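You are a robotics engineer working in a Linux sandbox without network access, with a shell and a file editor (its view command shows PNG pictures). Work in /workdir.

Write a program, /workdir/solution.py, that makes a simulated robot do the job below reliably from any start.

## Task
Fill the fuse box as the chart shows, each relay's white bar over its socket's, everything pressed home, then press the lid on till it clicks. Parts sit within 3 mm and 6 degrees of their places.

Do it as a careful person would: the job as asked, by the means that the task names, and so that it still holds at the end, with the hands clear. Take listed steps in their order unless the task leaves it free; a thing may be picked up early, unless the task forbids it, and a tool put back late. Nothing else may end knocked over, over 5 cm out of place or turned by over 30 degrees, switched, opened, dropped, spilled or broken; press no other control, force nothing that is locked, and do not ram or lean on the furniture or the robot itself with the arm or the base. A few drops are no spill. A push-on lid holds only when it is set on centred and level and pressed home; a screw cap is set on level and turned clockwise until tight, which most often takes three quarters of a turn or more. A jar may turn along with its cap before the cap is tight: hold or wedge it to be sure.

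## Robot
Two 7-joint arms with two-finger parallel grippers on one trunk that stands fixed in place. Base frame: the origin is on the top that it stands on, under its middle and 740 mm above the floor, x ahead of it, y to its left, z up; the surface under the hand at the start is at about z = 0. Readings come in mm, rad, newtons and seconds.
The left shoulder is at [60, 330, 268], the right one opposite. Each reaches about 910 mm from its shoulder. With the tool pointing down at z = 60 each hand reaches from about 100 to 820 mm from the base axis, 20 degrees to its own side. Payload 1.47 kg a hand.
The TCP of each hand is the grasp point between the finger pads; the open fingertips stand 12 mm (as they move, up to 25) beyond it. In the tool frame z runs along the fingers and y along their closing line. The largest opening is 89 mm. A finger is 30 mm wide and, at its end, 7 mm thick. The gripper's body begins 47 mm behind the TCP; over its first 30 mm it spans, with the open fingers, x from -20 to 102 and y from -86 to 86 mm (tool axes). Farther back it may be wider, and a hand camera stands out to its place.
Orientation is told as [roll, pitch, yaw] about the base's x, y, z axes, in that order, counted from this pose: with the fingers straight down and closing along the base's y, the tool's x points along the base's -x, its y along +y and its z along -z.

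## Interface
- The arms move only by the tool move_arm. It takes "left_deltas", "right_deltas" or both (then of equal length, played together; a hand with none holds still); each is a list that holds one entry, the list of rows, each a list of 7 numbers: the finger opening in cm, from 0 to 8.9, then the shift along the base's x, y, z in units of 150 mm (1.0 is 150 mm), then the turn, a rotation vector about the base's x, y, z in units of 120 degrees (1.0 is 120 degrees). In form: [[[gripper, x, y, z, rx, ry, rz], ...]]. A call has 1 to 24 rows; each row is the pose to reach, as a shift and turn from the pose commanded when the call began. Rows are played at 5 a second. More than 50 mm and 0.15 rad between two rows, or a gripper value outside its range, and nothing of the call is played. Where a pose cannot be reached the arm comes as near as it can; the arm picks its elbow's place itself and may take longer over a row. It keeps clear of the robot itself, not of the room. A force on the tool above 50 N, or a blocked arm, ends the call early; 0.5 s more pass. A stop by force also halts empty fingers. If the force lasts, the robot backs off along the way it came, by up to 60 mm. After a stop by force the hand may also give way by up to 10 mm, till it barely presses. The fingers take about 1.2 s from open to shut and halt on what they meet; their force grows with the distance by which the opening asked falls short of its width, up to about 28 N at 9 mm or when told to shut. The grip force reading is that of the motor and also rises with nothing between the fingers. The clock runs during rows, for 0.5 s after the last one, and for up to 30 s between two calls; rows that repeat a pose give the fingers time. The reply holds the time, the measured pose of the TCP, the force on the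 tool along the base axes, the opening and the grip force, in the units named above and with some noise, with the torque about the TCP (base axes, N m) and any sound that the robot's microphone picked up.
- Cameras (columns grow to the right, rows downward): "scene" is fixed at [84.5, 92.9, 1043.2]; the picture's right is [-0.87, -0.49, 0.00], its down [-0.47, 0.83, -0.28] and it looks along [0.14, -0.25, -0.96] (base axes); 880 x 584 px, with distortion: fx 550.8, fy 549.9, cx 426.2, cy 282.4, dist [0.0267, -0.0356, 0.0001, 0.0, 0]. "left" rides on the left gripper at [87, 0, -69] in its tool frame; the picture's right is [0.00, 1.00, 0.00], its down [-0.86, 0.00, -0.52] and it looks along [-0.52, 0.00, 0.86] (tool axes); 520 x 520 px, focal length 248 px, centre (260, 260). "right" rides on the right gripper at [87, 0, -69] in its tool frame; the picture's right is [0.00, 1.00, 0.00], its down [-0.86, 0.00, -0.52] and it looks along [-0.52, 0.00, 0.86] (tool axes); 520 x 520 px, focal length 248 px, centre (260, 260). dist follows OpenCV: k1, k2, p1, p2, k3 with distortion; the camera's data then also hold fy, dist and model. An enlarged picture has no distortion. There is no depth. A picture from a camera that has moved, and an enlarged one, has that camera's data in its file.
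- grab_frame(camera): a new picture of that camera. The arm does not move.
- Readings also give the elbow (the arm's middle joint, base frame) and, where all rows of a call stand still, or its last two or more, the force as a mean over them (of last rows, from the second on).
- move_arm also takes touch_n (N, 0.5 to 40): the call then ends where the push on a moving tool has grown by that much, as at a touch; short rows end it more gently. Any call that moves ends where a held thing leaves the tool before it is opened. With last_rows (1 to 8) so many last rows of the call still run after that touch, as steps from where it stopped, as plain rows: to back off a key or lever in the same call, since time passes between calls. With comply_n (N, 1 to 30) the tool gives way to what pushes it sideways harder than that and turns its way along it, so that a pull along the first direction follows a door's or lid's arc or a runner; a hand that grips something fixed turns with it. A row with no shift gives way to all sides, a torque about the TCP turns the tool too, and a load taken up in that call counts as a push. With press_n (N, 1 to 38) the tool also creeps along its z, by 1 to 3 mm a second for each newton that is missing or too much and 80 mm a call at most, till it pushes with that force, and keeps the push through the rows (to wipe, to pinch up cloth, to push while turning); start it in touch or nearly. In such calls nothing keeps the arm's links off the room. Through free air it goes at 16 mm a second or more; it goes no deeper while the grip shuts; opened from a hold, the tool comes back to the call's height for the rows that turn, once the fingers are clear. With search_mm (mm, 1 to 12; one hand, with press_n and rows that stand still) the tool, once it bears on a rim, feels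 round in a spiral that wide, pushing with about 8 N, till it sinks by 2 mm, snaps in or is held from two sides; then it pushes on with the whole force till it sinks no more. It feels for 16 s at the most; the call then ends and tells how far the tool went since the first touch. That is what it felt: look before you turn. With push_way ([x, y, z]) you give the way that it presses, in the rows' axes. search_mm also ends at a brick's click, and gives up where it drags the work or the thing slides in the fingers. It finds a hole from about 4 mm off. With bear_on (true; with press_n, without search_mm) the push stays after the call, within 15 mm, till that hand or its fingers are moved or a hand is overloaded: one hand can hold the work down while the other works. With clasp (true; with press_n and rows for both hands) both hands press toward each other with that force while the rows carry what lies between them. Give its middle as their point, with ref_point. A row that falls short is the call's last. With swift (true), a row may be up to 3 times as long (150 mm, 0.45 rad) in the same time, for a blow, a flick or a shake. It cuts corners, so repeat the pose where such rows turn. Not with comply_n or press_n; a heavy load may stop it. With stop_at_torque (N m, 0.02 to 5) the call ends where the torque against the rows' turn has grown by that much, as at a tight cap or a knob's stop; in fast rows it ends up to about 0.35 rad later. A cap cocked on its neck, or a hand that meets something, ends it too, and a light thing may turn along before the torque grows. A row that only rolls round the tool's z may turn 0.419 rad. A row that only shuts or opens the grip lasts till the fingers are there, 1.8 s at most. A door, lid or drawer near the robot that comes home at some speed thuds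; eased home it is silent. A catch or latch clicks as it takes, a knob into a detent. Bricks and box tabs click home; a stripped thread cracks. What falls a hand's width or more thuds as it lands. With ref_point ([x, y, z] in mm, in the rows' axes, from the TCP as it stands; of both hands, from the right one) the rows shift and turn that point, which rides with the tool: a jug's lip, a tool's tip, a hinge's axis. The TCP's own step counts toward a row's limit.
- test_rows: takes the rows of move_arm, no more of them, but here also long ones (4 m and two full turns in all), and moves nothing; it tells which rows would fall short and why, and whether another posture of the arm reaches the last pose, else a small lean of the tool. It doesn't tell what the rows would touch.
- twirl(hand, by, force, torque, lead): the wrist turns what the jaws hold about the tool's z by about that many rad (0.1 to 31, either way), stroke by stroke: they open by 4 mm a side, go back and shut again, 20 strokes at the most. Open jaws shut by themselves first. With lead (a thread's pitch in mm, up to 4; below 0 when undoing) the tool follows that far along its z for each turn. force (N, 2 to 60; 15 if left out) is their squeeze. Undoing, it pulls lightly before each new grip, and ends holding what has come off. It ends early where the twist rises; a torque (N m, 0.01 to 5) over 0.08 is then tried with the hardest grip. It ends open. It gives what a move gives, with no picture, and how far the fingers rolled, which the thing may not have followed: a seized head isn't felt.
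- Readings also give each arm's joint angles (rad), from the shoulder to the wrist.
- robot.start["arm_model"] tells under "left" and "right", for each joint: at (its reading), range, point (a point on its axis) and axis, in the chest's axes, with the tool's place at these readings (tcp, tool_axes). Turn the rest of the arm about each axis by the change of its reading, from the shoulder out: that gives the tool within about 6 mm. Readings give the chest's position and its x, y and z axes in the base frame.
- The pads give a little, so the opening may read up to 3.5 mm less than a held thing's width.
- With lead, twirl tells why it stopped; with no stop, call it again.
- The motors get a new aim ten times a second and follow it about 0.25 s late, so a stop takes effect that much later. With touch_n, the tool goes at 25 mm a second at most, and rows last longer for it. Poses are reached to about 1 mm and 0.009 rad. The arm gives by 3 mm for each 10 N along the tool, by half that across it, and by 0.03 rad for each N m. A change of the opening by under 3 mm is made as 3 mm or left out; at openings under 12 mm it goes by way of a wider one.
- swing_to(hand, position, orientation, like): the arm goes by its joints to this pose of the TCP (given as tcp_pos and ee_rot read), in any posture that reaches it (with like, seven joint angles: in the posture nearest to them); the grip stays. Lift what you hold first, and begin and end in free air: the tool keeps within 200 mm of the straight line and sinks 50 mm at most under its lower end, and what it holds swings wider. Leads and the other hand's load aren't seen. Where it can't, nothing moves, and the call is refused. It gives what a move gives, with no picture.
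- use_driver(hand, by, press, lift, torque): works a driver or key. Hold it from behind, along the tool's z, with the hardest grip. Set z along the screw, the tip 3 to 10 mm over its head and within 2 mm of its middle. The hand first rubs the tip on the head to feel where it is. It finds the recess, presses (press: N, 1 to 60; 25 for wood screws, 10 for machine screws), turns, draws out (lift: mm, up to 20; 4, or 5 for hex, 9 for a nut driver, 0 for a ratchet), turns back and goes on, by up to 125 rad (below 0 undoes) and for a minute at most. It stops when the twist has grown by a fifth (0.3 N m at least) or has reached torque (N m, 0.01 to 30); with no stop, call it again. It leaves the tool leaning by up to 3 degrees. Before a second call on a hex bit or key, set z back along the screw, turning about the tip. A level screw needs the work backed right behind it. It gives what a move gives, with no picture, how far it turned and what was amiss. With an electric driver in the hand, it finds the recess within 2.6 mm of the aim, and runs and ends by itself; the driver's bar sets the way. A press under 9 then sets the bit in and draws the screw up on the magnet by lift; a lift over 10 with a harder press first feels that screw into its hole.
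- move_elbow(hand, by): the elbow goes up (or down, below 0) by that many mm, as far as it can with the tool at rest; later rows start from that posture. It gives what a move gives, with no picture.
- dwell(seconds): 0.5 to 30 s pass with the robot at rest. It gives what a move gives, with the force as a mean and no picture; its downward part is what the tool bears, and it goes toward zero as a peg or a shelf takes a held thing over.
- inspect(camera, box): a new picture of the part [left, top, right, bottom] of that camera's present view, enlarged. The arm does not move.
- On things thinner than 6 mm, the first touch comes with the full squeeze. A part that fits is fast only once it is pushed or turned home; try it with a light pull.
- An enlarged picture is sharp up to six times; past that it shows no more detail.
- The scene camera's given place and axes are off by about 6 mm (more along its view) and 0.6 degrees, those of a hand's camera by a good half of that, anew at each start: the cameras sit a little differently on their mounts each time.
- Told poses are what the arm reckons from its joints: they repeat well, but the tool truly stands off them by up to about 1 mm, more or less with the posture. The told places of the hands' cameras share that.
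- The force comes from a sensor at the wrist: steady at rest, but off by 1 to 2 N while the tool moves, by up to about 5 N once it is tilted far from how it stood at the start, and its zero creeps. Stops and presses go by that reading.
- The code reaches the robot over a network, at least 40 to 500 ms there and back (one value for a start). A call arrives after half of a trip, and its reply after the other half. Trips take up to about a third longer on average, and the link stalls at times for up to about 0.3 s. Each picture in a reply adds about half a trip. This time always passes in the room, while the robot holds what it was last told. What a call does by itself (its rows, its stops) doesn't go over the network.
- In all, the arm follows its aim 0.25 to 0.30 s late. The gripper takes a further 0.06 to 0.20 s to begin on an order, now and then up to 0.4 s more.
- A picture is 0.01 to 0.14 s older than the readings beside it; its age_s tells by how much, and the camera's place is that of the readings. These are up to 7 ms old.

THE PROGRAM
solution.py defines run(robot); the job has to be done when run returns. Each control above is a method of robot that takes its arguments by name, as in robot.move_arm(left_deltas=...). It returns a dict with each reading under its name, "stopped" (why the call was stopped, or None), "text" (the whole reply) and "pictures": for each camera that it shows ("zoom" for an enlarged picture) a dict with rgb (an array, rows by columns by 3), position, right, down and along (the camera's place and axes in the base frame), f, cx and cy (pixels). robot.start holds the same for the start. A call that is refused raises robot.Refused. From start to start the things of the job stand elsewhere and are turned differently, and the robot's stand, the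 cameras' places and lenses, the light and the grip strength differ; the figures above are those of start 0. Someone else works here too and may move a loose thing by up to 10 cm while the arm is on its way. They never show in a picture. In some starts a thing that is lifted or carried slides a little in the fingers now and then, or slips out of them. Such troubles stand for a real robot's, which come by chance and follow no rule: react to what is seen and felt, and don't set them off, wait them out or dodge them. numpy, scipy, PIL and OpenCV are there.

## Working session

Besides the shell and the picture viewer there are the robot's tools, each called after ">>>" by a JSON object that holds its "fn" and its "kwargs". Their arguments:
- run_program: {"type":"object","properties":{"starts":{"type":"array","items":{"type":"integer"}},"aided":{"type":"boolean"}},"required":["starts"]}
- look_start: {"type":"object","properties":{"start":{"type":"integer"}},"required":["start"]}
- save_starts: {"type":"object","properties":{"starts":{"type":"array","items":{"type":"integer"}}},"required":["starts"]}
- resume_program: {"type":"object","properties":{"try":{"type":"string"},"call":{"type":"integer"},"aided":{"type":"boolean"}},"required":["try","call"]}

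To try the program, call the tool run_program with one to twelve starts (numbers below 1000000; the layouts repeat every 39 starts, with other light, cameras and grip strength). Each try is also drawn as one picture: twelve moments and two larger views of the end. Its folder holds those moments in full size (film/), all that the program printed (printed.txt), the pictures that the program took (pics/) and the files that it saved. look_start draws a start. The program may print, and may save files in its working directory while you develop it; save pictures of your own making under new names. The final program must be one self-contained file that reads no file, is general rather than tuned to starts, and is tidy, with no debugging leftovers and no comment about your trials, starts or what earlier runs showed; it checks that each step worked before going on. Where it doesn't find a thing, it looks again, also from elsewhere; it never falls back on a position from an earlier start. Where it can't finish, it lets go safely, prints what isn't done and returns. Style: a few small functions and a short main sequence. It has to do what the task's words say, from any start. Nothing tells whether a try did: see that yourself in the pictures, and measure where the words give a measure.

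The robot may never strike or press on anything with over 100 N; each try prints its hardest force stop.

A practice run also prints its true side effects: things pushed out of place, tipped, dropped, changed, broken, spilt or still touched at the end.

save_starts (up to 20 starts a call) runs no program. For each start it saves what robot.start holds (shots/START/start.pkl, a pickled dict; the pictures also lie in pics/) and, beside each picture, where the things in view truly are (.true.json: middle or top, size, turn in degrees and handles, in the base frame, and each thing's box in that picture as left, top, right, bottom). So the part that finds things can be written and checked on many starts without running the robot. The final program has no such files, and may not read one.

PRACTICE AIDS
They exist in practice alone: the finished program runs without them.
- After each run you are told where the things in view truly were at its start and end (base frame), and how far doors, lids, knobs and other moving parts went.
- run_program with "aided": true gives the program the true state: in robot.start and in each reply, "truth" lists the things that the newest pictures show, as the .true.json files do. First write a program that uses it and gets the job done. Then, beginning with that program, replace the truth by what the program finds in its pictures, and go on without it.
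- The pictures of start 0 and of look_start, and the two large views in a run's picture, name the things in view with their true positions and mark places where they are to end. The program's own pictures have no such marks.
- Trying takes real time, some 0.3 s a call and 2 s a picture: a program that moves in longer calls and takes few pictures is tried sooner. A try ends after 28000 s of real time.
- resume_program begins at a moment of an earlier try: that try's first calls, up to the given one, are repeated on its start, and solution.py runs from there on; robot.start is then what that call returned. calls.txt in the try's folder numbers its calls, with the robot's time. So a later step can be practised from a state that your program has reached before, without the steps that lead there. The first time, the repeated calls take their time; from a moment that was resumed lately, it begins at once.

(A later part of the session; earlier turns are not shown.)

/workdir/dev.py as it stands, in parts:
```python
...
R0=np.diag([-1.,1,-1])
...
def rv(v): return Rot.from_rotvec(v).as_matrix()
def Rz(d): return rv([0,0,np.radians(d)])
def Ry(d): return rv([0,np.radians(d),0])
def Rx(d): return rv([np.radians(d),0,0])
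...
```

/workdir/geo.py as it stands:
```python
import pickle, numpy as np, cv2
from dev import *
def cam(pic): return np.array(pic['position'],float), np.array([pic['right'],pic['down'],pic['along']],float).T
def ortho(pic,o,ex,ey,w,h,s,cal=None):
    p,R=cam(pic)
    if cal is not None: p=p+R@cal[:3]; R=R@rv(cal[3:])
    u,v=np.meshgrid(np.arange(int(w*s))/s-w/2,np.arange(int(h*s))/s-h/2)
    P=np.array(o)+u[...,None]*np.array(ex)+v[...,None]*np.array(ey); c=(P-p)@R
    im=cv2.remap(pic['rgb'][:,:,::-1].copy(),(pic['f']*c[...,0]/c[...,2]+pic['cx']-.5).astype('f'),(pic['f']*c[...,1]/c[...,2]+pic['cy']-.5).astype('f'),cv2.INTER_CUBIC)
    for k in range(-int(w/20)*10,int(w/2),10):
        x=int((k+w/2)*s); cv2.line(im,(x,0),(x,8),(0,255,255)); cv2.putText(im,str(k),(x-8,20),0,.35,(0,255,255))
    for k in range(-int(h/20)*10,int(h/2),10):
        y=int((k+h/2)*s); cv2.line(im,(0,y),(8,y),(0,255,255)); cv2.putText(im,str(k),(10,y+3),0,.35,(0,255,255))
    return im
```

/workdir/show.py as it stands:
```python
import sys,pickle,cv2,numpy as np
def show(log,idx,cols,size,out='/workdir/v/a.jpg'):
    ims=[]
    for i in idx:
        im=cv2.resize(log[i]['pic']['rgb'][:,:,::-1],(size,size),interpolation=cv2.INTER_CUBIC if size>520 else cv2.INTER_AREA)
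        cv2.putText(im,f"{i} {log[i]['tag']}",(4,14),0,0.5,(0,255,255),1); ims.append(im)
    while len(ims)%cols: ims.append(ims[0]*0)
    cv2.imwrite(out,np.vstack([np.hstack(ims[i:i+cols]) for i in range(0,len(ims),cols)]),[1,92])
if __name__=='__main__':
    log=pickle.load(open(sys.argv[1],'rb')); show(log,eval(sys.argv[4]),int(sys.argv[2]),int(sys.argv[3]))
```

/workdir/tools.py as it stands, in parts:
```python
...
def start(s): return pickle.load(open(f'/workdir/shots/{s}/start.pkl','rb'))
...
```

View /workdir/v/a.jpg

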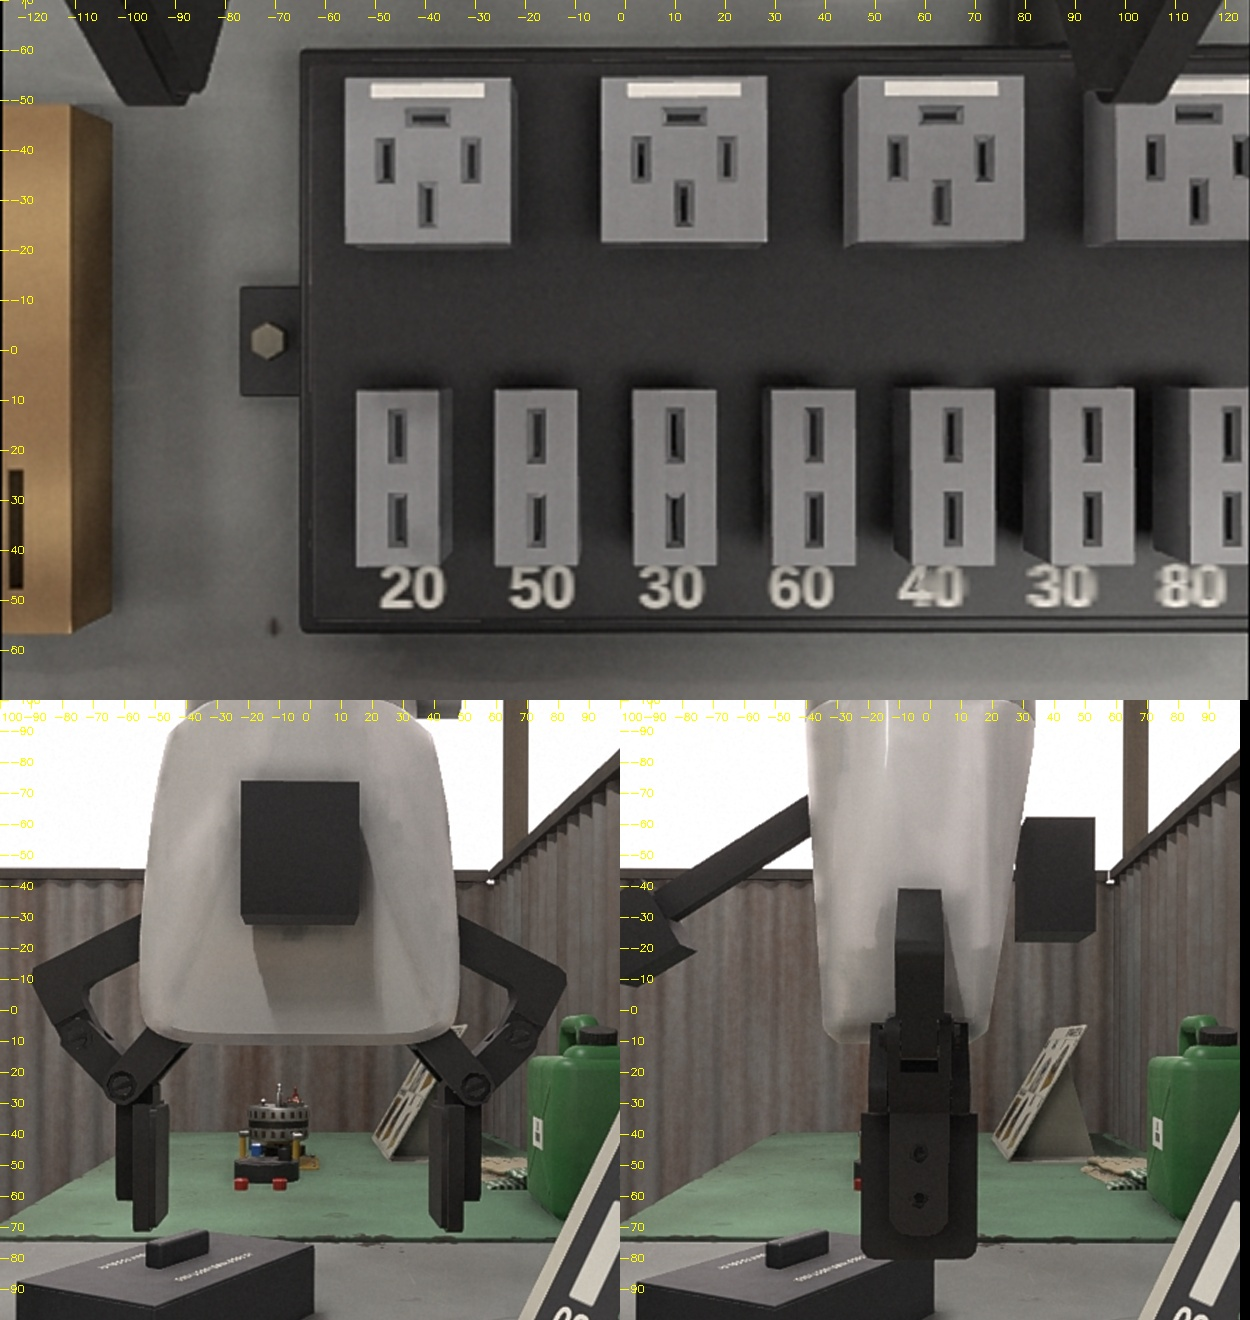

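```bash
cd /workdir; cat > measure.py <<'E'
"""dev: fit model dimensions + hand-eye to logged pictures"""
from geo import *
from scipy.optimize import least_squares
def block_edges(lo,hi):
    E=[]
    for a in range(3):
        b,c=(a+1)%3,(a+2)%3
        for u in (lo,hi):
            for v in (lo,hi):
                p=np.zeros(3);p[b]=u[b];p[c]=v[c];q=p.copy();p[a]=lo[a];q[a]=hi[a];E.append((p,q))
    return E
def rect(cx,cy,hx,hy,z):
    c=[np.array([cx+sx*hx,cy+sy*hy,z]) for sx,sy in ((-1,-1),(1,-1),(1,1),(-1,1))]
    return [(c[i],c[(i+1)%4]) for i in range(4)]
def hidden(P,eye,blocks,eps=0.15):
    if not blocks: return np.zeros(len(P),bool)
    lo=np.array([b[0] for b in blocks])+eps; hi=np.array([b[1] for b in blocks])-eps
    d=eye-P; d=np.where(abs(d)<1e-9,1e-9,d)
    a=(lo[None]-P[:,None])/d[:,None]; b=(hi[None]-P[:,None])/d[:,None]
    t0=np.minimum(a,b).max(2); t1=np.maximum(a,b).min(2)
    return ((t1>np.maximum(t0,0))&(t0<1)).any(1)
def proj(pic,cal,P):
    p,R=cam(pic); p=p+R@cal[:3]; R=R@rv(cal[3:6]); c=(P-p)@R
    return pic['f']*c[:,:2]/c[:,2:]+[pic['cx'],pic['cy']],p
def find(pic,u,n,rng):
    im=pic.setdefault('g',cv2.GaussianBlur(np.sqrt(pic['rgb'].astype('f')+8),(0,0),0.6))
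    s=np.arange(-rng-1,rng+1.01,.5); t=n[:,::-1]*[1,-1]; pr=0
    for k in (-1.5,0,1.5):
        q=u[:,None]+s[None,:,None]*n[:,None]+k*t[:,None]-.5
        pr=pr+cv2.remap(im,q[...,0].astype('f'),q[...,1].astype('f'),cv2.INTER_LINEAR,borderMode=cv2.BORDER_REPLICATE)/3
    g=np.linalg.norm(pr[:,2:]-pr[:,:-2],axis=2); s=s[1:-1]
    pk=(g[:,1:-1]>=g[:,2:])&(g[:,1:-1]>g[:,:-2]); sc=np.where(pk,np.minimum(g[:,1:-1],2.)*np.exp(-.5*(s[1:-1]/rng*1.3)**2),0)
    j=sc.argmax(1)+1; i=np.arange(len(u)); a,b,c=g[i,j-1],g[i,j],g[i,j+1]
    return s[j]+.25*(a-c)/np.minimum(a-2*b+c,-1e-6), np.where(sc.max(1)>0,b,0)
def fit(pics,model,par,free,ranges,step=3,minG=0.25,draw=None,perview=0):
    def unpack(x): d=dict(par); d.update(zip(free,x)); return d
    def geom(d):
        B,Lns=model(d); E=np.array([e for b in B for e in block_edges(np.array(b[0],float),np.array(b[1],float))]+Lns)
        R=Rz(d['yaw'])@Ry(d.get('pitch',0))@Rx(d.get('roll',0)); t=np.array([d['x'],d['y'],d['z']])
        return B,E@R.T+t,R,t,np.array([d['c%d'%i] for i in range(6)])
    B,E,R,t,cal=geom(par); ln=np.linalg.norm(E[:,1]-E[:,0],axis=1)
    I=np.concatenate([[i]*max(1,int(l/step)) for i,l in enumerate(ln)]); F=np.concatenate([(np.arange(max(1,int(l/step)))+1)/(max(1,int(l/step))+1) for l in ln])[:,None]
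    pts=lambda E:E[I,0]*(1-F)+E[I,1]*F
    x=np.array([par[k] for k in free],float); x0=x.copy()
    for rng in ranges:
        B,E,R,t,cal=geom(unpack(x)); P=pts(E); M=[]
        for pic in pics:
            u,eye=proj(pic,cal,P); u2,_=proj(pic,cal,P+(E[I,1]-E[I,0])*.01); d=u2-u; n=d[:,::-1]*[1,-1]/np.linalg.norm(d,axis=1,keepdims=True)
            ok=~hidden((P-t)@R,(eye-t)@R,B)&(u>3).all(1)&(u<517).all(1)
            off,g=find(pic,u,n,rng); ok&=g>minG
            M.append((ok,(u+off[:,None]*n)[ok],n[ok]))
        def res(x):
            B,E,R,t,cal=geom(unpack(x)); P=pts(E)
            return np.concatenate([((proj(pic,cal,P[ok])[0]-m)*n).sum(1) for pic,(ok,m,n) in zip(pics,M)]+[(x-x0)*.05])
        r=least_squares(res,x,loss='cauchy',f_scale=max(.3,rng/6),x_scale='jac',max_nfev=8); x=r.x
    print('n',len(r.fun),'median',np.median(abs(r.fun)))
    d=unpack(x); print({k:round(float(d[k]),4 if k in('c3','c4','c5') else 2) for k in free})
    if draw:
        B,E,R,t,cal=geom(d); P=pts(E); ims=[]
        for pic in pics:
            u,eye=proj(pic,cal,P); ok=~hidden((P-t)@R,(eye-t)@R,B)
            im=cv2.resize(pic['rgb'][:,:,::-1],None,fx=1.5,fy=1.5)
            for q in u[ok]: cv2.circle(im,tuple((q*1.5-.5).round().astype(int).clip(-9,2000).tolist()),1,(0,255,0),-1)
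            ims.append(im)
        ims=[ims[i] for i in draw]; cv2.imwrite('v/a.jpg',np.hstack(ims),[1,92])
    return d
def box_model(d):
    B=[((-d['bx'],-d['by'],0),(d['bx'],d['by'],d['h1'])),((-d['ux'],-d['uy'],d['h1']-1),(d['ux'],d['uy'],d['h2']))];L=[]
    for i in range(7):
        y=(3-i)*d['fp']; B.append(((d['fx']-d['fhx'],y-d['fhy'],d['h2']-1),(d['fx']+d['fhx'],y+d['fhy'],d['h3'])))
        for s in (-1,1): L+=rect(d['fx']+s*d['sd'],y,d['shx'],d['shy'],d['h3'])
    for i in range(4):
        y=(1.5-i)*d['rp']; B.append(((d['rx']-d['rhx'],y-d['rhy'],d['h2']-1),(d['rx']+d['rhx'],y+d['rhy'],d['h4'])))
        L+=rect(d['rx']+d['wx'],y,d['whx'],d['why'],d['h4'])
        L+=rect(d['rx']+d['p1'],y,d['pw'],d['pl'],d['h4'])+rect(d['rx']-d['p2'],y,d['pl'],d['pw'],d['h4'])
        for s in (-1,1): L+=rect(d['rx']+d['p4'],y+s*d['p3'],d['pl'],d['pw'],d['h4'])
    return B,L
E
cat > m1.py <<'E'
from measure import *
L=pickle.load(open('geo1.pkl','rb')); pics=[l['pic'] for l in L[:8]]
d=dict(x=274,y=-242,z=0,yaw=0,pitch=0,roll=0,bx=62.5,by=106.5,h1=18,ux=59.5,uy=103.5,h2=26,fp=27,fx=-26.5,fhx=17.2,fhy=8,h3=40,h4=40,rp=50,rx=35,rhx=16,rhy=16,sd=8.1,shx=5.3,shy=1.9,wx=13.5,whx=1.4,why=11,p1=8.4,p2=8.4,p3=8.4,p4=0,pw=1.9,pl=4.4,**{'c%d'%i:0 for i in range(6)})
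C=['c%d'%i for i in range(6)]; P=['x','y','z','yaw']
def coarse(d): 
    B,_=box_model(d); return B,[]
d=fit(pics,coarse,d,C+P,[14,12,9,7,5],minG=.5)
d=fit(pics,coarse,d,C+P+'bx by h1 h3 h4 fp fx fhx fhy rp rx rhx rhy'.split(),[6,5,4,3],minG=.4)
d=fit(pics,box_model,d,[k for k in d],[3,3,2,2,1.5],minG=.15,draw=[1,7])
pickle.dump(d,open('box1.pkl','wb'))
E
time python3 m1.py
```

```text
n 6511 median 0.6065670488942042
{'c0': 1.28, 'c1': -4.19, 'c2': -4.3, 'c3': -0.0053, 'c4': 0.0041, 'c5': 0.0071, 'x': 270.89, 'y': -239.25, 'z': 5.21, 'yaw': -0.3}
n 6564 median 0.3114361480733995
{'c0': 0.73, 'c1': -4.08, 'c2': -8.06, 'c3': -0.005, 'c4': 0.0067, 'c5': 0.0031, 'x': 271.2, 'y': -239.72, 'z': 3.8, 'yaw': -0.02, 'bx': 64.06, 'by': 108.66, 'h1': 17.76, 'h3': 42.18, 'h4': 42.06, 'fp': 27.29, 'fx': -27.15, 'fhx': 17.26, 'fhy': 8.22, 'rp': 50.55, 'rx': 35.46, 'rhx': 16.25, 'rhy': 16.27}
n 8943 median 0.2398005999818964
{'x': 271.16, 'y': -239.31, 'z': 0.16, 'yaw': -0.02, 'pitch': 0.12, 'roll': 0.07, 'bx': 63.32, 'by': 107.25, 'h1': 21.72, 'ux': 58.49, 'uy': 102.63, 'h2': 29.57, 'fp': 27.0, 'fx': -26.85, 'fhx': 17.07, 'fhy': 8.13, 'h3': 45.51, 'h4': 45.58, 'rp': 49.99, 'rx': 35.05, 'rhx': 16.07, 'rhy': 16.09, 'sd': 8.19, 'shx': 5.38, 'shy': 1.85, 'wx': 13.66, 'whx': 1.41, 'why': 11.07, 'p1': 8.44, 'p2': 8.58, 'p3': 8.4, 'p4': 0.05, 'pw': 1.85, 'pl': 4.48, 'c0': 0.53, 'c1': -3.71, 'c2': -5.38, 'c3': -0.0036, 'c4': 0.0075, 'c5': 0.0032}
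real	0m4.124s
user	0m7.492s
sys	0m0.175s
```

View /workdir/v/a.jpg

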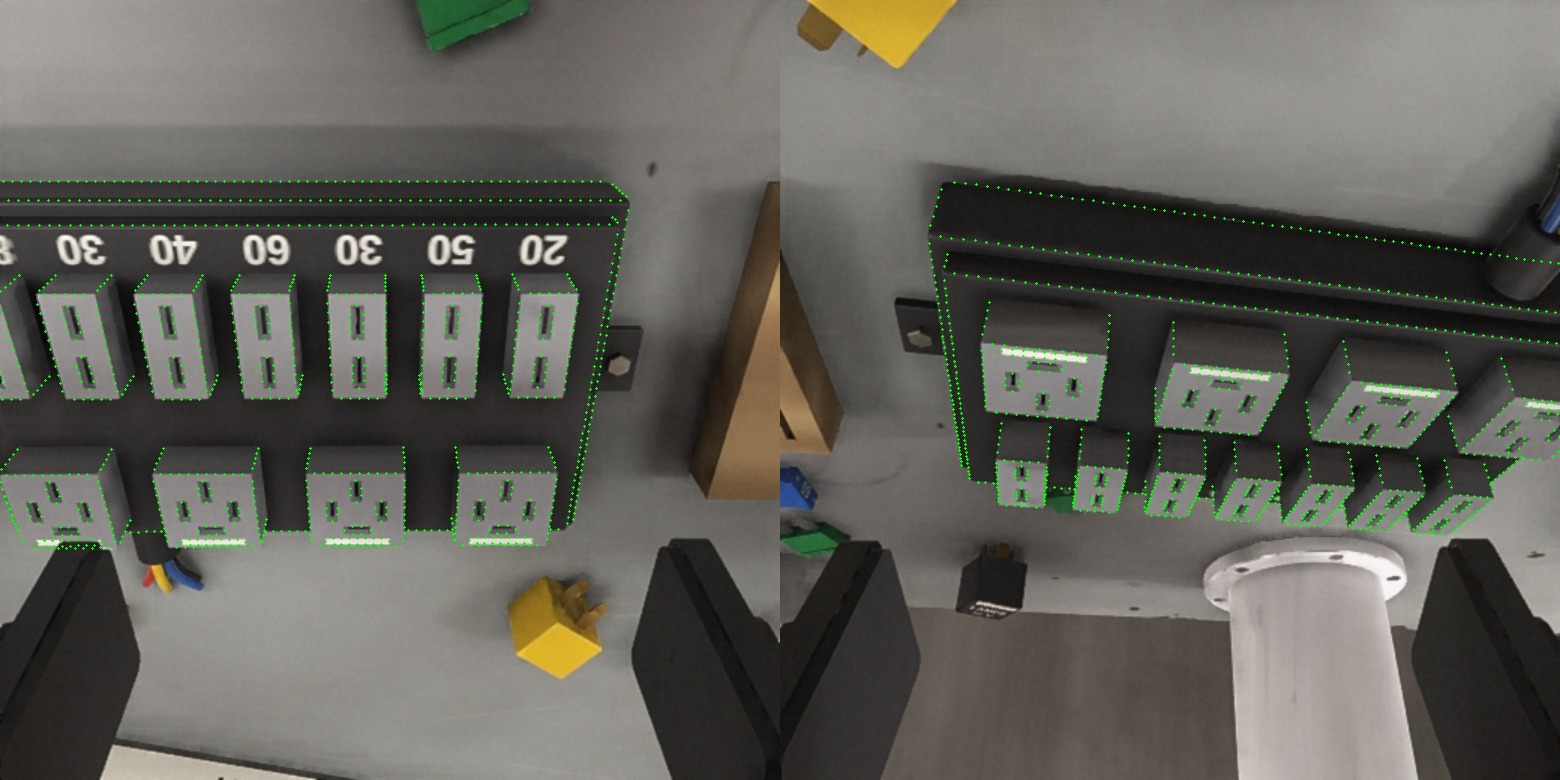

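```bash
cd /workdir; cat > m2.py <<'E'
from measure import *
L=pickle.load(open('geo1.pkl','rb')); pics=[l['pic'] for l in L]
b=pickle.load(open('box1.pkl','rb')); C={k:b[k] for k in b if k[0]=='c'}; P=['x','y','z','yaw']
out=[]
def keep(): out.append(cv2.imread('v/a.jpg'))
def holder(d):
    B=[((-d['bx'],-d['by'],0),(d['bx'],d['by'],d['h']))];Ls=[]
    for i in range(7): Ls+=rect(d['fx'],(3-i)*d['fp'],d['fhx'],d['fhy'],d['h'])
    for i in range(4): Ls+=rect(d['rx'],(1.5-i)*d['rp'],d['rhx'],d['rhy'],d['h'])
    return B,Ls
d=dict(x=271,y=12,z=0,yaw=0,bx=56,by=102,h=20,fx=-34,fp=30,fhx=12.5,fhy=1.5,rx=33,rp=43,rhx=12,rhy=10,**C)
d=fit(pics[8:14],lambda d:(holder(d)[0],[]),d,['x','y','yaw','bx','by','h'],[30,20,12,8,5],minG=.5)
d=fit(pics[8:14],holder,d,[k for k in d if k not in C and k!='z'],[8,6,4,3,2],draw=[2]);keep()
def fuse(d):
    B=[((-d['t'],-d['w'],0),(d['t'],d['w'],d['h1'])),((-d['T'],-d['W'],d['h1']),(d['T'],d['W'],d['h2']))]
    for s in (-1,1): B.append(((-.4,s*d['sd']-d['bw'],-d['bl']),(.4,s*d['sd']+d['bw'],0)))
    return B,[]
d=dict(x=172+3,y=152+3.5,z=3.6,yaw=-130+180,pitch=87,roll=0,t=3.5,w=14.5,h1=17.5,T=4.5,W=14.6,h2=21.5,sd=8.2,bw=4,bl=12.5,**C)
print(L[14]['poses']['left'][1].round(2))
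for yaw in (50,):
    u=Rz(yaw)@[1,0,0]; d.update(yaw=yaw,x=172-4.5*u[0],y=152-4.5*u[1])
    e=fit(pics[14:19],fuse,d,['x','y','z','yaw'],[30,20,12,8],minG=.5,step=1)
    e=fit(pics[14:19],fuse,e,[k for k in d if k not in C],[8,6,4,3,2],step=1,draw=[4]);keep()
def relay(d):
    B=[((-d['w'],-d['v'],0),(d['w'],d['v'],d['h']))]
    B.append(((8.4-.4,-d['pl'],-d['l']),(8.4+.4,d['pl'],0)))
    for cx,cy in ((-8.5,0),(0,8.4),(0,-8.4)): B.append(((cx-d['pl'],cy-.4,-d['l']),(cx+d['pl'],cy+.4,0)))
    return B,rect(d['wx'],0,d['whx'],d['why'],d['h'])
d=dict(x=422,y=-44,z=11.5,yaw=36,w=14,v=14,h=25.5,pl=3.15,l=11.5,wx=10,whx=1.8,why=11.5,**C)
e=fit(pics[19:23],relay,d,['x','y','z','yaw'],[30,20,12,8],minG=.5,step=1)
e=fit(pics[19:23],relay,e,[k for k in d if k not in C],[8,6,4,3,2],step=1,draw=[2]);keep()
def lid(d): return [((-d['bx'],-d['by'],0),(d['bx'],d['by'],d['h'])),((-d['kx'],-d['ky'],d['h']),(d['kx'],d['ky'],d['H']))],[]
d=dict(x=235,y=-547,z=0,yaw=30,bx=62.5,by=106.5,h=60,kx=7,ky=30,H=78,**{k:0 for k in C})
e=fit(pics[27:31],lid,d,['x','y','yaw','c0','c1','c2','h'],[20,12,8],minG=.4)
e=fit(pics[27:31],lid,e,[k for k in d if k not in ('z','by')],[8,6,4,3,2],minG=.15,draw=[1]);keep()
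cv2.imwrite('v/a.jpg',cv2.resize(np.vstack([np.hstack(out[:2]),np.hstack(out[2:])]),None,fx=.75,fy=.75,interpolation=cv2.INTER_AREA))
E
python3 m2.py
```

```text
n 1266 median 0.18151118293839708
{'x': 265.3, 'y': 16.89, 'yaw': 0.0, 'bx': 57.8, 'by': 98.09, 'h': 20.24}
n 1568 median 0.22377927601337078
{'x': 265.3, 'y': 16.93, 'yaw': 0.01, 'bx': 57.81, 'by': 98.1, 'h': 20.26, 'fx': 138.09, 'fp': 29.99, 'fhx': -193.25, 'fhy': 2.44, 'rx': 33.88, 'rp': 40.57, 'rhx': 12.58, 'rhy': 11.59}
[[ 0.55  0.77  0.33]
 [ 0.66 -0.64  0.4 ]
 [ 0.52  0.   -0.86]]
n 489 median 1.7287566103980279
{'x': 168.65, 'y': 149.04, 'z': 4.57, 'yaw': 49.94}
n 503 median 0.5535051923978584
{'x': 169.33, 'y': 149.9, 'z': 4.12, 'yaw': 51.63, 'pitch': 88.48, 'roll': 1.63, 't': 3.18, 'w': 14.37, 'h1': 15.46, 'T': 3.67, 'W': 13.83, 'h2': 20.46, 'sd': 7.77, 'bw': 3.62, 'bl': 13.7}
n 1029 median 2.166955618709866
{'x': 421.62, 'y': -43.88, 'z': 11.66, 'yaw': 36.28}
n 808 median 0.4248442003894698
{'x': 421.4, 'y': -43.94, 'z': 11.75, 'yaw': 36.31, 'w': 13.78, 'v': 13.65, 'h': 24.99, 'pl': 3.18, 'l': 11.65, 'wx': 10.19, 'whx': 1.78, 'why': 11.28}
n 1339 median 0.3865580214274025
{'x': 234.43, 'y': -546.71, 'yaw': 29.4, 'c0': 1.26, 'c1': -2.39, 'c2': -6.39, 'h': 58.04}
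n 1445 median 0.22891237433059058
{'x': 234.46, 'y': -546.77, 'yaw': 29.86, 'bx': 62.39, 'h': 58.38, 'kx': 6.04, 'ky': 31.77, 'H': 77.34, 'c0': -1.55, 'c1': -1.41, 'c2': -6.49, 'c3': 0.0025, 'c4': 0.0089, 'c5': -0.006}
```

View /workdir/v/a.jpg

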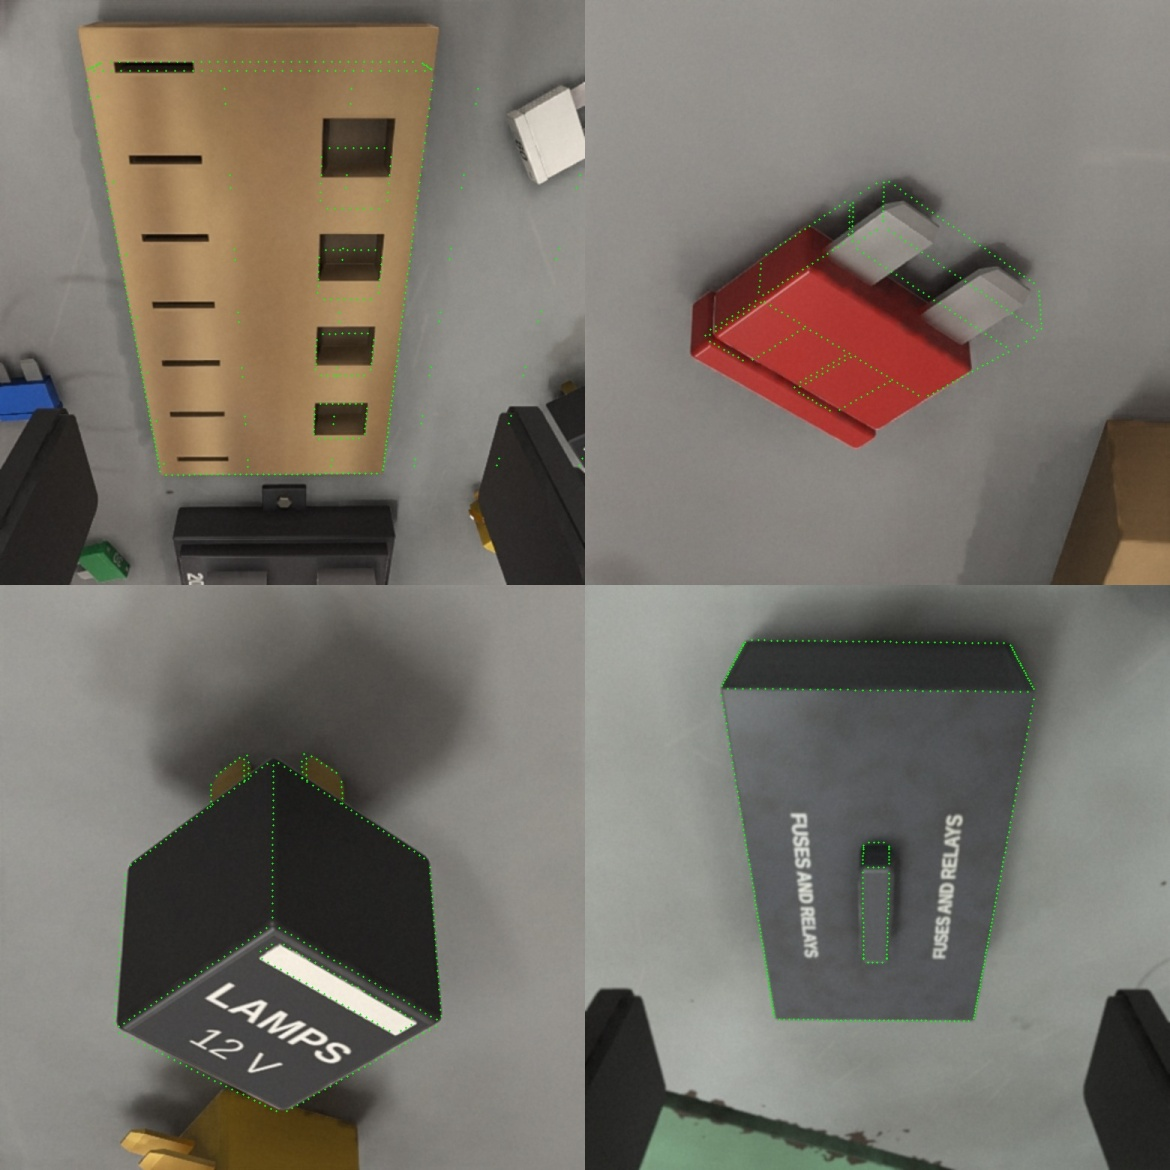

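```bash
cd /workdir; sed -i 's/d=dict(x=271,y=12,z=0,yaw=0,bx=56,by=102,h=20,fx=-34,fp=30,fhx=12.5,fhy=1.5,rx=33,rp=43,rhx=12,rhy=10/d=dict(x=265.3,y=23,z=0,yaw=0,bx=57.8,by=104,h=20,fx=-34,fp=31,fhx=12.5,fhy=1.5,rx=34,rp=44,rhx=12.5,rhy=10.5/; s/\[30,20,12,8,5\],minG=.5)/[12,8,5],minG=.5)/; s/for yaw in (50,)/for yaw in (-130,)/' m2.py; python3 m2.py | head -9
```

```text
n 1498 median 0.18789575483138576
{'x': 265.29, 'y': 23.49, 'yaw': 0.01, 'bx': 57.8, 'by': 104.69, 'h': 20.24}
n 2968 median 0.2332785952995196
{'x': 265.29, 'y': 23.5, 'yaw': -0.01, 'bx': 57.8, 'by': 104.69, 'h': 20.22, 'fx': -34.96, 'fp': 30.98, 'fhx': 12.96, 'fhy': 1.57, 'rx': 33.92, 'rp': 43.93, 'rhx': 12.56, 'rhy': 10.51}
[[ 0.55  0.77  0.33]
 [ 0.66 -0.64  0.4 ]
 [ 0.52  0.   -0.86]]
n 1618 median 1.1772623034675327
{'x': 174.68, 'y': 156.24, 'z': 3.93, 'yaw': -130.13}
```

View /workdir/v/a.jpg

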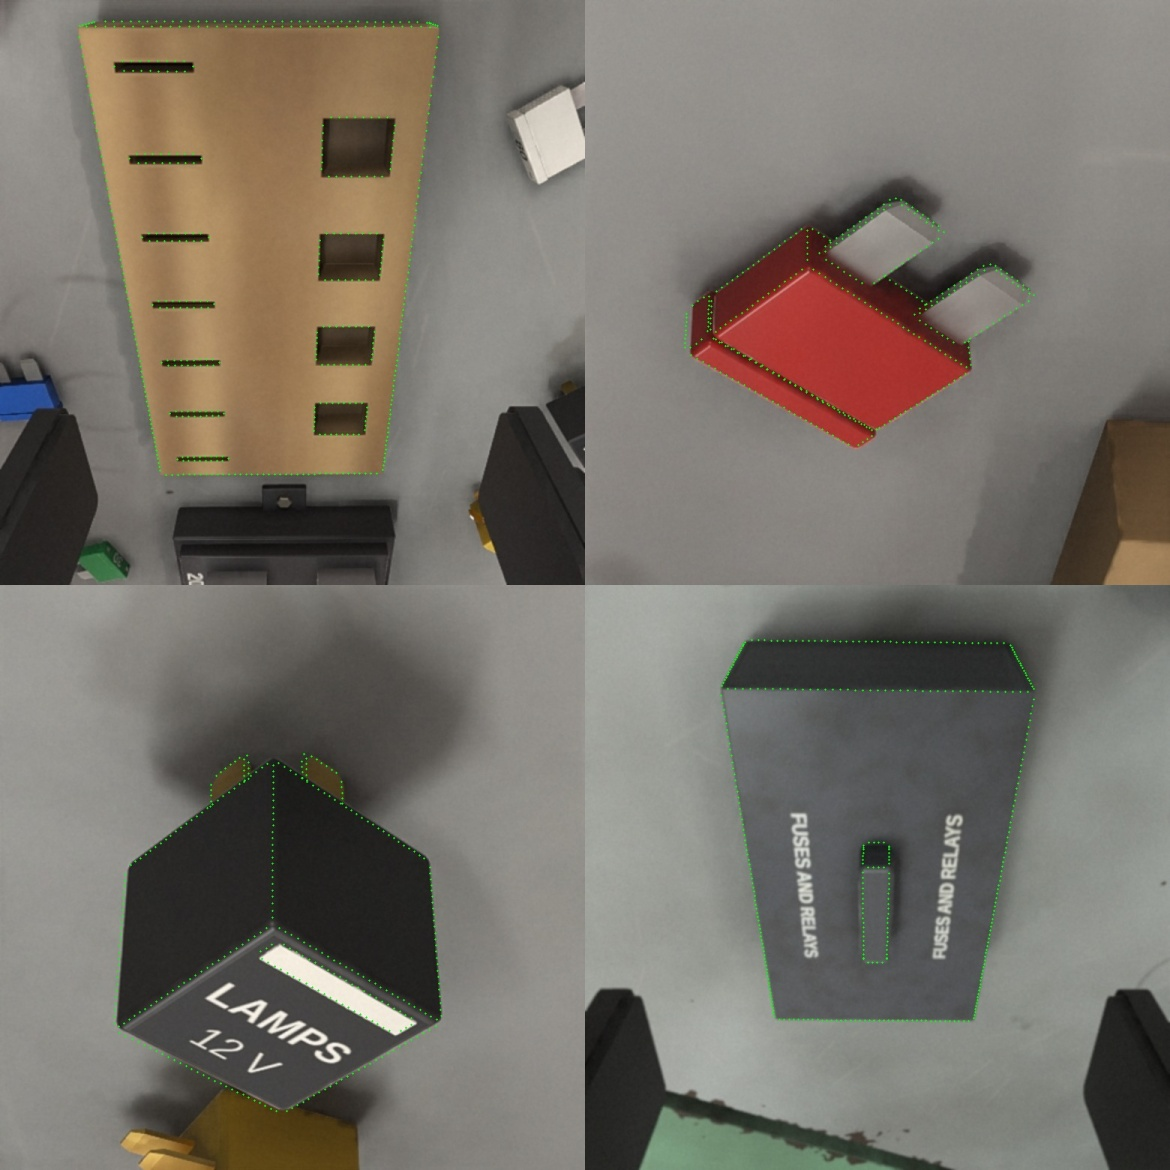

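```bash
cd /workdir; python3 m2.py | sed -n 10,11p; cat > m3.py <<'E'
from geo import *
L=pickle.load(open('geo1.pkl','rb')); b=pickle.load(open('box1.pkl','rb')); cal=np.array([b['c%d'%i] for i in range(6)])
ims=[]
for i in (32,35,38,41):
    p,R=L[i]['poses']['right']; print(L[i]['st']['right_opening'])
    ims.append(ortho(L[i]['pic'],p+R@[-12,0,-20],R[:,1],R[:,2],130,110,4.5,cal))
for i in (31,40):
    p,R=L[i]['poses']['right']
    ims.append(ortho(L[i]['pic'],p+R@[20,0,-70],R[:,0],R[:,2],234,198,2.5,cal))
cv2.imwrite('v/a.jpg',np.vstack([np.hstack(ims[:3]),np.hstack(ims[3:])]),[1,92])
E
python3 m3.py
```

```text
n 1588 median 0.5489348829414311
{'x': 174.61, 'y': 156.13, 'z': 3.94, 'yaw': -131.69, 'pitch': 87.29, 'roll': -1.49, 't': 3.31, 'w': 14.33, 'h1': 17.26, 'T': 3.48, 'W': 14.75, 'h2': 21.56, 'sd': 8.2, 'bw': 4.11, 'bl': 12.69}
88.9
30.1
10.1
0.0
```

View /workdir/v/a.jpg

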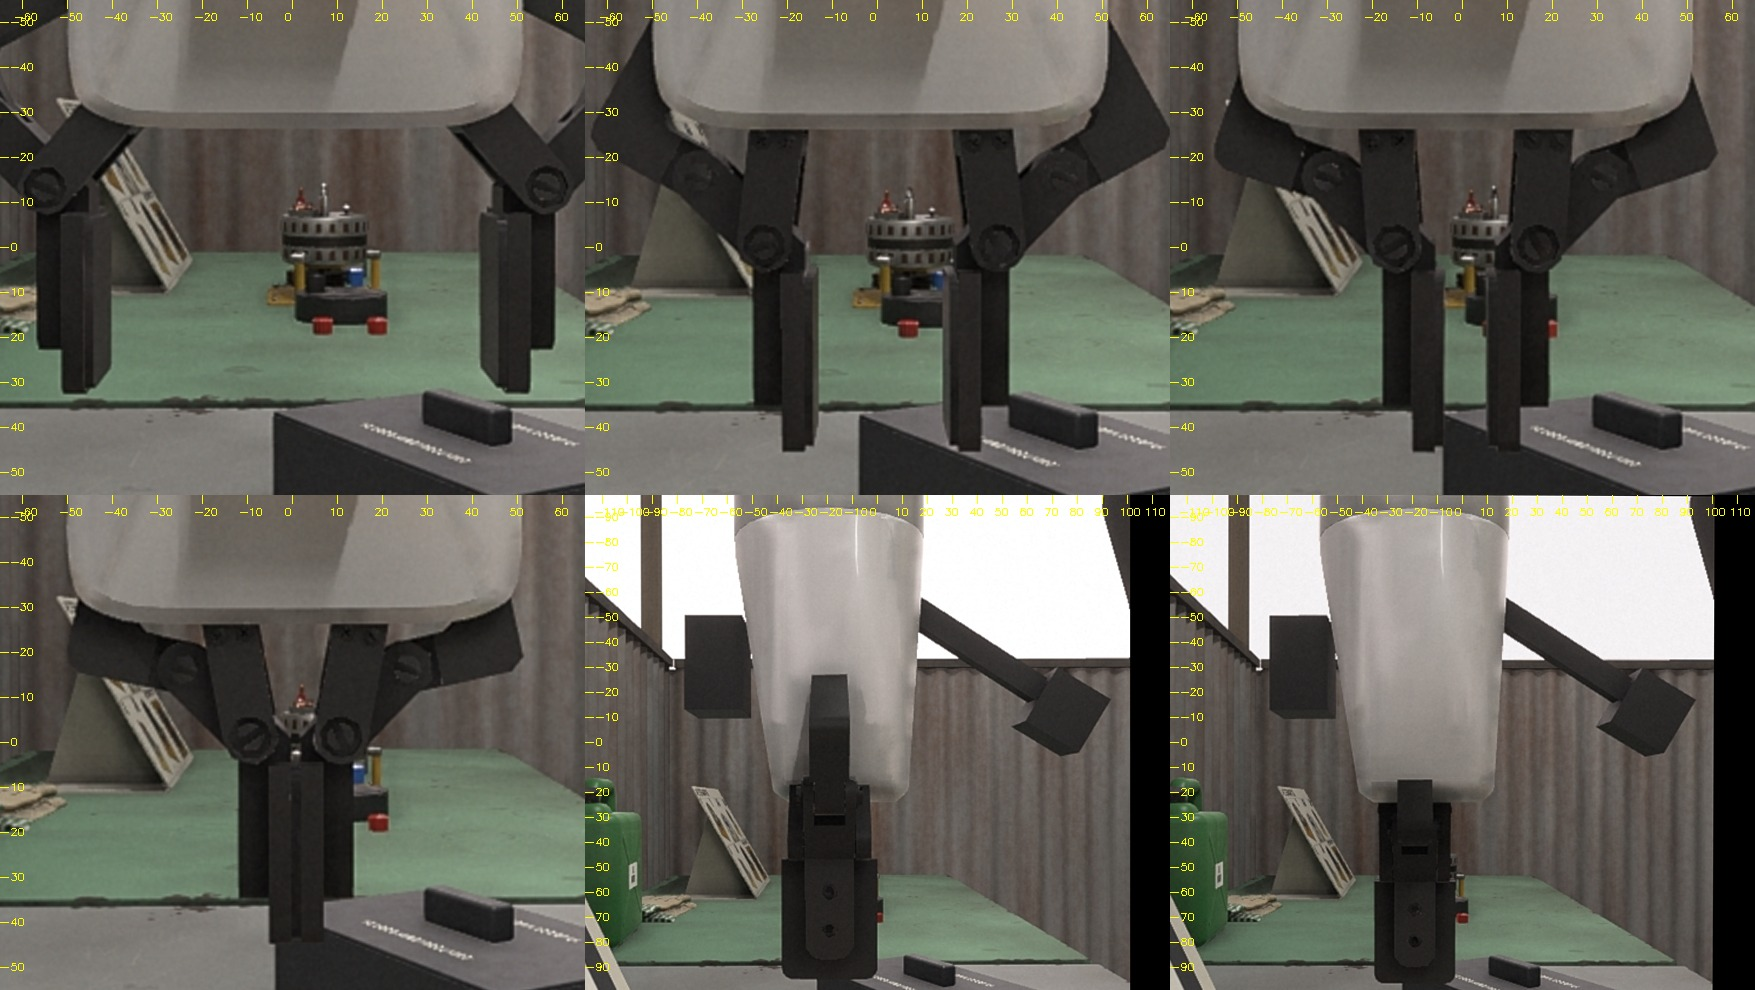

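```bash
cd /workdir
cat > kin.py <<'E'
from dev import *
def rotm(ax,a):
    K=np.array([[0,-ax[2],ax[1]],[ax[2],0,-ax[0]],[-ax[1],ax[0],0]])
    return np.eye(3)+np.sin(a)[:,None,None]*K+(1-np.cos(a))[:,None,None]*(K@K)
class Kin:
    def __init__(s,start,h):
        m=start['arm_model'][h]; c=np.array(start['chest position']); s.at=np.array(m['at']); s.lim=np.array(m['range'])
        s.pt=np.array(m['point'])+c; s.ax=np.array(m['axis']); s.ax/=np.linalg.norm(s.ax,axis=1)[:,None]; s.tcp=np.array(m['tcp'])+c; s.R=np.array(m['tool_axes']).T
    def fk(s,q):
        R=np.tile(np.eye(3),(len(q),1,1)); t=np.zeros((len(q),3)); P=[];A=[]
        for j in range(7):
            P.append(R@s.pt[j]+t); A.append(R@s.ax[j]); R=R@rotm(s.ax[j],q[:,j]-s.at[j]); t=P[-1]-R@s.pt[j]
        return R@s.tcp+t,R@s.R,np.stack(P,1),np.stack(A,1)
    def ik(s,p,R,q,n=60):
        q=q.copy()
        for i in range(n):
            t,Q,P,A=s.fk(q); e=np.hstack([(p-t)/300,Rot.from_matrix(R@Q.transpose(0,2,1)).as_rotvec()])
            J=np.concatenate([np.cross(A,t[:,None]-P)/300,A],2)
            d=(J@np.linalg.solve(J.transpose(0,2,1)@J+.003*np.eye(6),e[...,None]))[...,0]
            q=np.clip(q+d/np.maximum(1,abs(d).max(1,keepdims=True)/.4),s.lim[:,0]+.03,s.lim[:,1]-.03)
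        return q,np.linalg.norm(e,axis=1)
E
python3 -c "
from kin import *; from tools import *
np.set_printoptions(precision=2,suppress=True,linewidth=150)
st=start(1); K={h:Kin(st,h) for h in ('left','right')}
L=pickle.load(open('geo1.pkl','rb'))
for l in L[::6]:
    h=l['hand']; q=np.array(l['st'][h+'_joint angles']); print(h,q,K[h].fk(q[None])[0][0]-l['poses'][h][0])
rng=np.random.default_rng(0)
def sols(h,p,R):
    k=K[h]; q=rng.uniform(k.lim[:,0],k.lim[:,1],(200,7))*.8; q,e=k.ik(np.array(p,float),R,q); q=q[e<.003]
    m=np.minimum(q-k.lim[:,0],k.lim[:,1]-q).min(1); P=k.fk(q)[2]; ok=P[:,3,2]>300
    o=np.argsort(-(m*ok))[:2]; print(h,p,len(q)); 
    for i in o: print('   ',q[i],m[i].round(2),P[i,3])
sols('right',[244,-321,90],Rz(-90)@R0); sols('right',[174,-462,85],Rz(90)@R0);sols('right',[180,-330,85],Rz(90)@R0); sols('right',[150,-60,30],Rz(90)@R0)
sols('left',[330,15,200],Rx(-45)@Rz(-90)@R0); sols('right',[330,-15,200],Rx(45)@Rz(-90)@R0)
"
```

```text
left [ 0.82  0.76  0.21  1.21  0.3   1.49 -2.22] [-0.91  0.08 -0.25]
left [ 0.81  0.38  0.38  1.82  0.02  0.85 -0.95] [ 0.68  0.1  -0.16]
left [ 0.39 -0.52  0.34  2.92  0.91  0.63  1.56] [-0.16  0.    0.32]
left [ 1.72 -0.96 -0.69  3.02  2.42 -0.72  0.2 ] [-0.44 -0.   -0.04]
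left [ 0.79  0.22  0.21  2.25 -0.51  0.44 -2.19] [-0.74 -0.29 -0.29]
right [-1.3  -0.6   0.47  2.49  0.29  1.2  -1.01] [-0.32  0.02  0.14]
right [-0.76 -1.16  1.11  2.48  0.96  1.5   1.39] [-0.04 -0.07  0.21]
right [-0.76 -1.16  1.11  2.49  0.97  1.5   1.39] [0.22 0.11 0.17]
right [244, -321, 90] 62
    [ 1.88  0.51 -2.14  2.76 -2.51 -0.78  0.77] 0.4 [  65.7  -203.47  537.43]
    [-1.28 -0.53  1.01  2.77 -2.49 -0.79  0.75] 0.39 [  66.96 -198.52  535.  ]
right [174, -462, 85] 59
    [ 0.54 -0.64 -1.03  2.83  2.38 -0.84 -1.39] 0.33 [ -48.38 -448.02  518.96]
    [-2.49  0.78  2.06  2.86  2.26 -0.94 -1.24] 0.3 [ -63.12 -481.38  492.9 ]
right [180, -330, 85] 31
    [-0.75 -0.53  0.49  2.94 -2.77 -0.71 -2.18] 0.22 [  -2.4  -238.45  544.34]
    [ 0.87 -0.57 -0.57  2.95  2.7  -0.74 -0.85] 0.21 [   3.23 -441.08  538.33]
right [150, -60, 30] 89
    [-0.92 -0.51  1.93  2.46 -2.3  -0.67 -1.23] 0.7 [   2.62 -172.68  514.17]
    [ 0.17  0.7   1.37  2.5   2.08 -0.81  0.8 ] 0.66 [ 244.66 -246.46  485.97]
left [330, 15, 200] 102
    [-0.85  0.21  1.24  2.34 -2.19 -0.66 -1.97] 0.82 [148.33 355.21 551.13]
    [-0.56  0.11  0.91  2.36 -2.06 -0.75 -2.08] 0.8 [136.53 329.   555.66]
right [330, -15, 200] 120
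    [-0.51  0.1   0.85  2.36 -2.05 -0.75  1.05] 0.8 [ 135.59 -326.7   555.9 ]
    [-0.5   0.1   0.85  2.36 -2.05 -0.76  1.05] 0.8 [ 135.49 -326.46  555.93]
```

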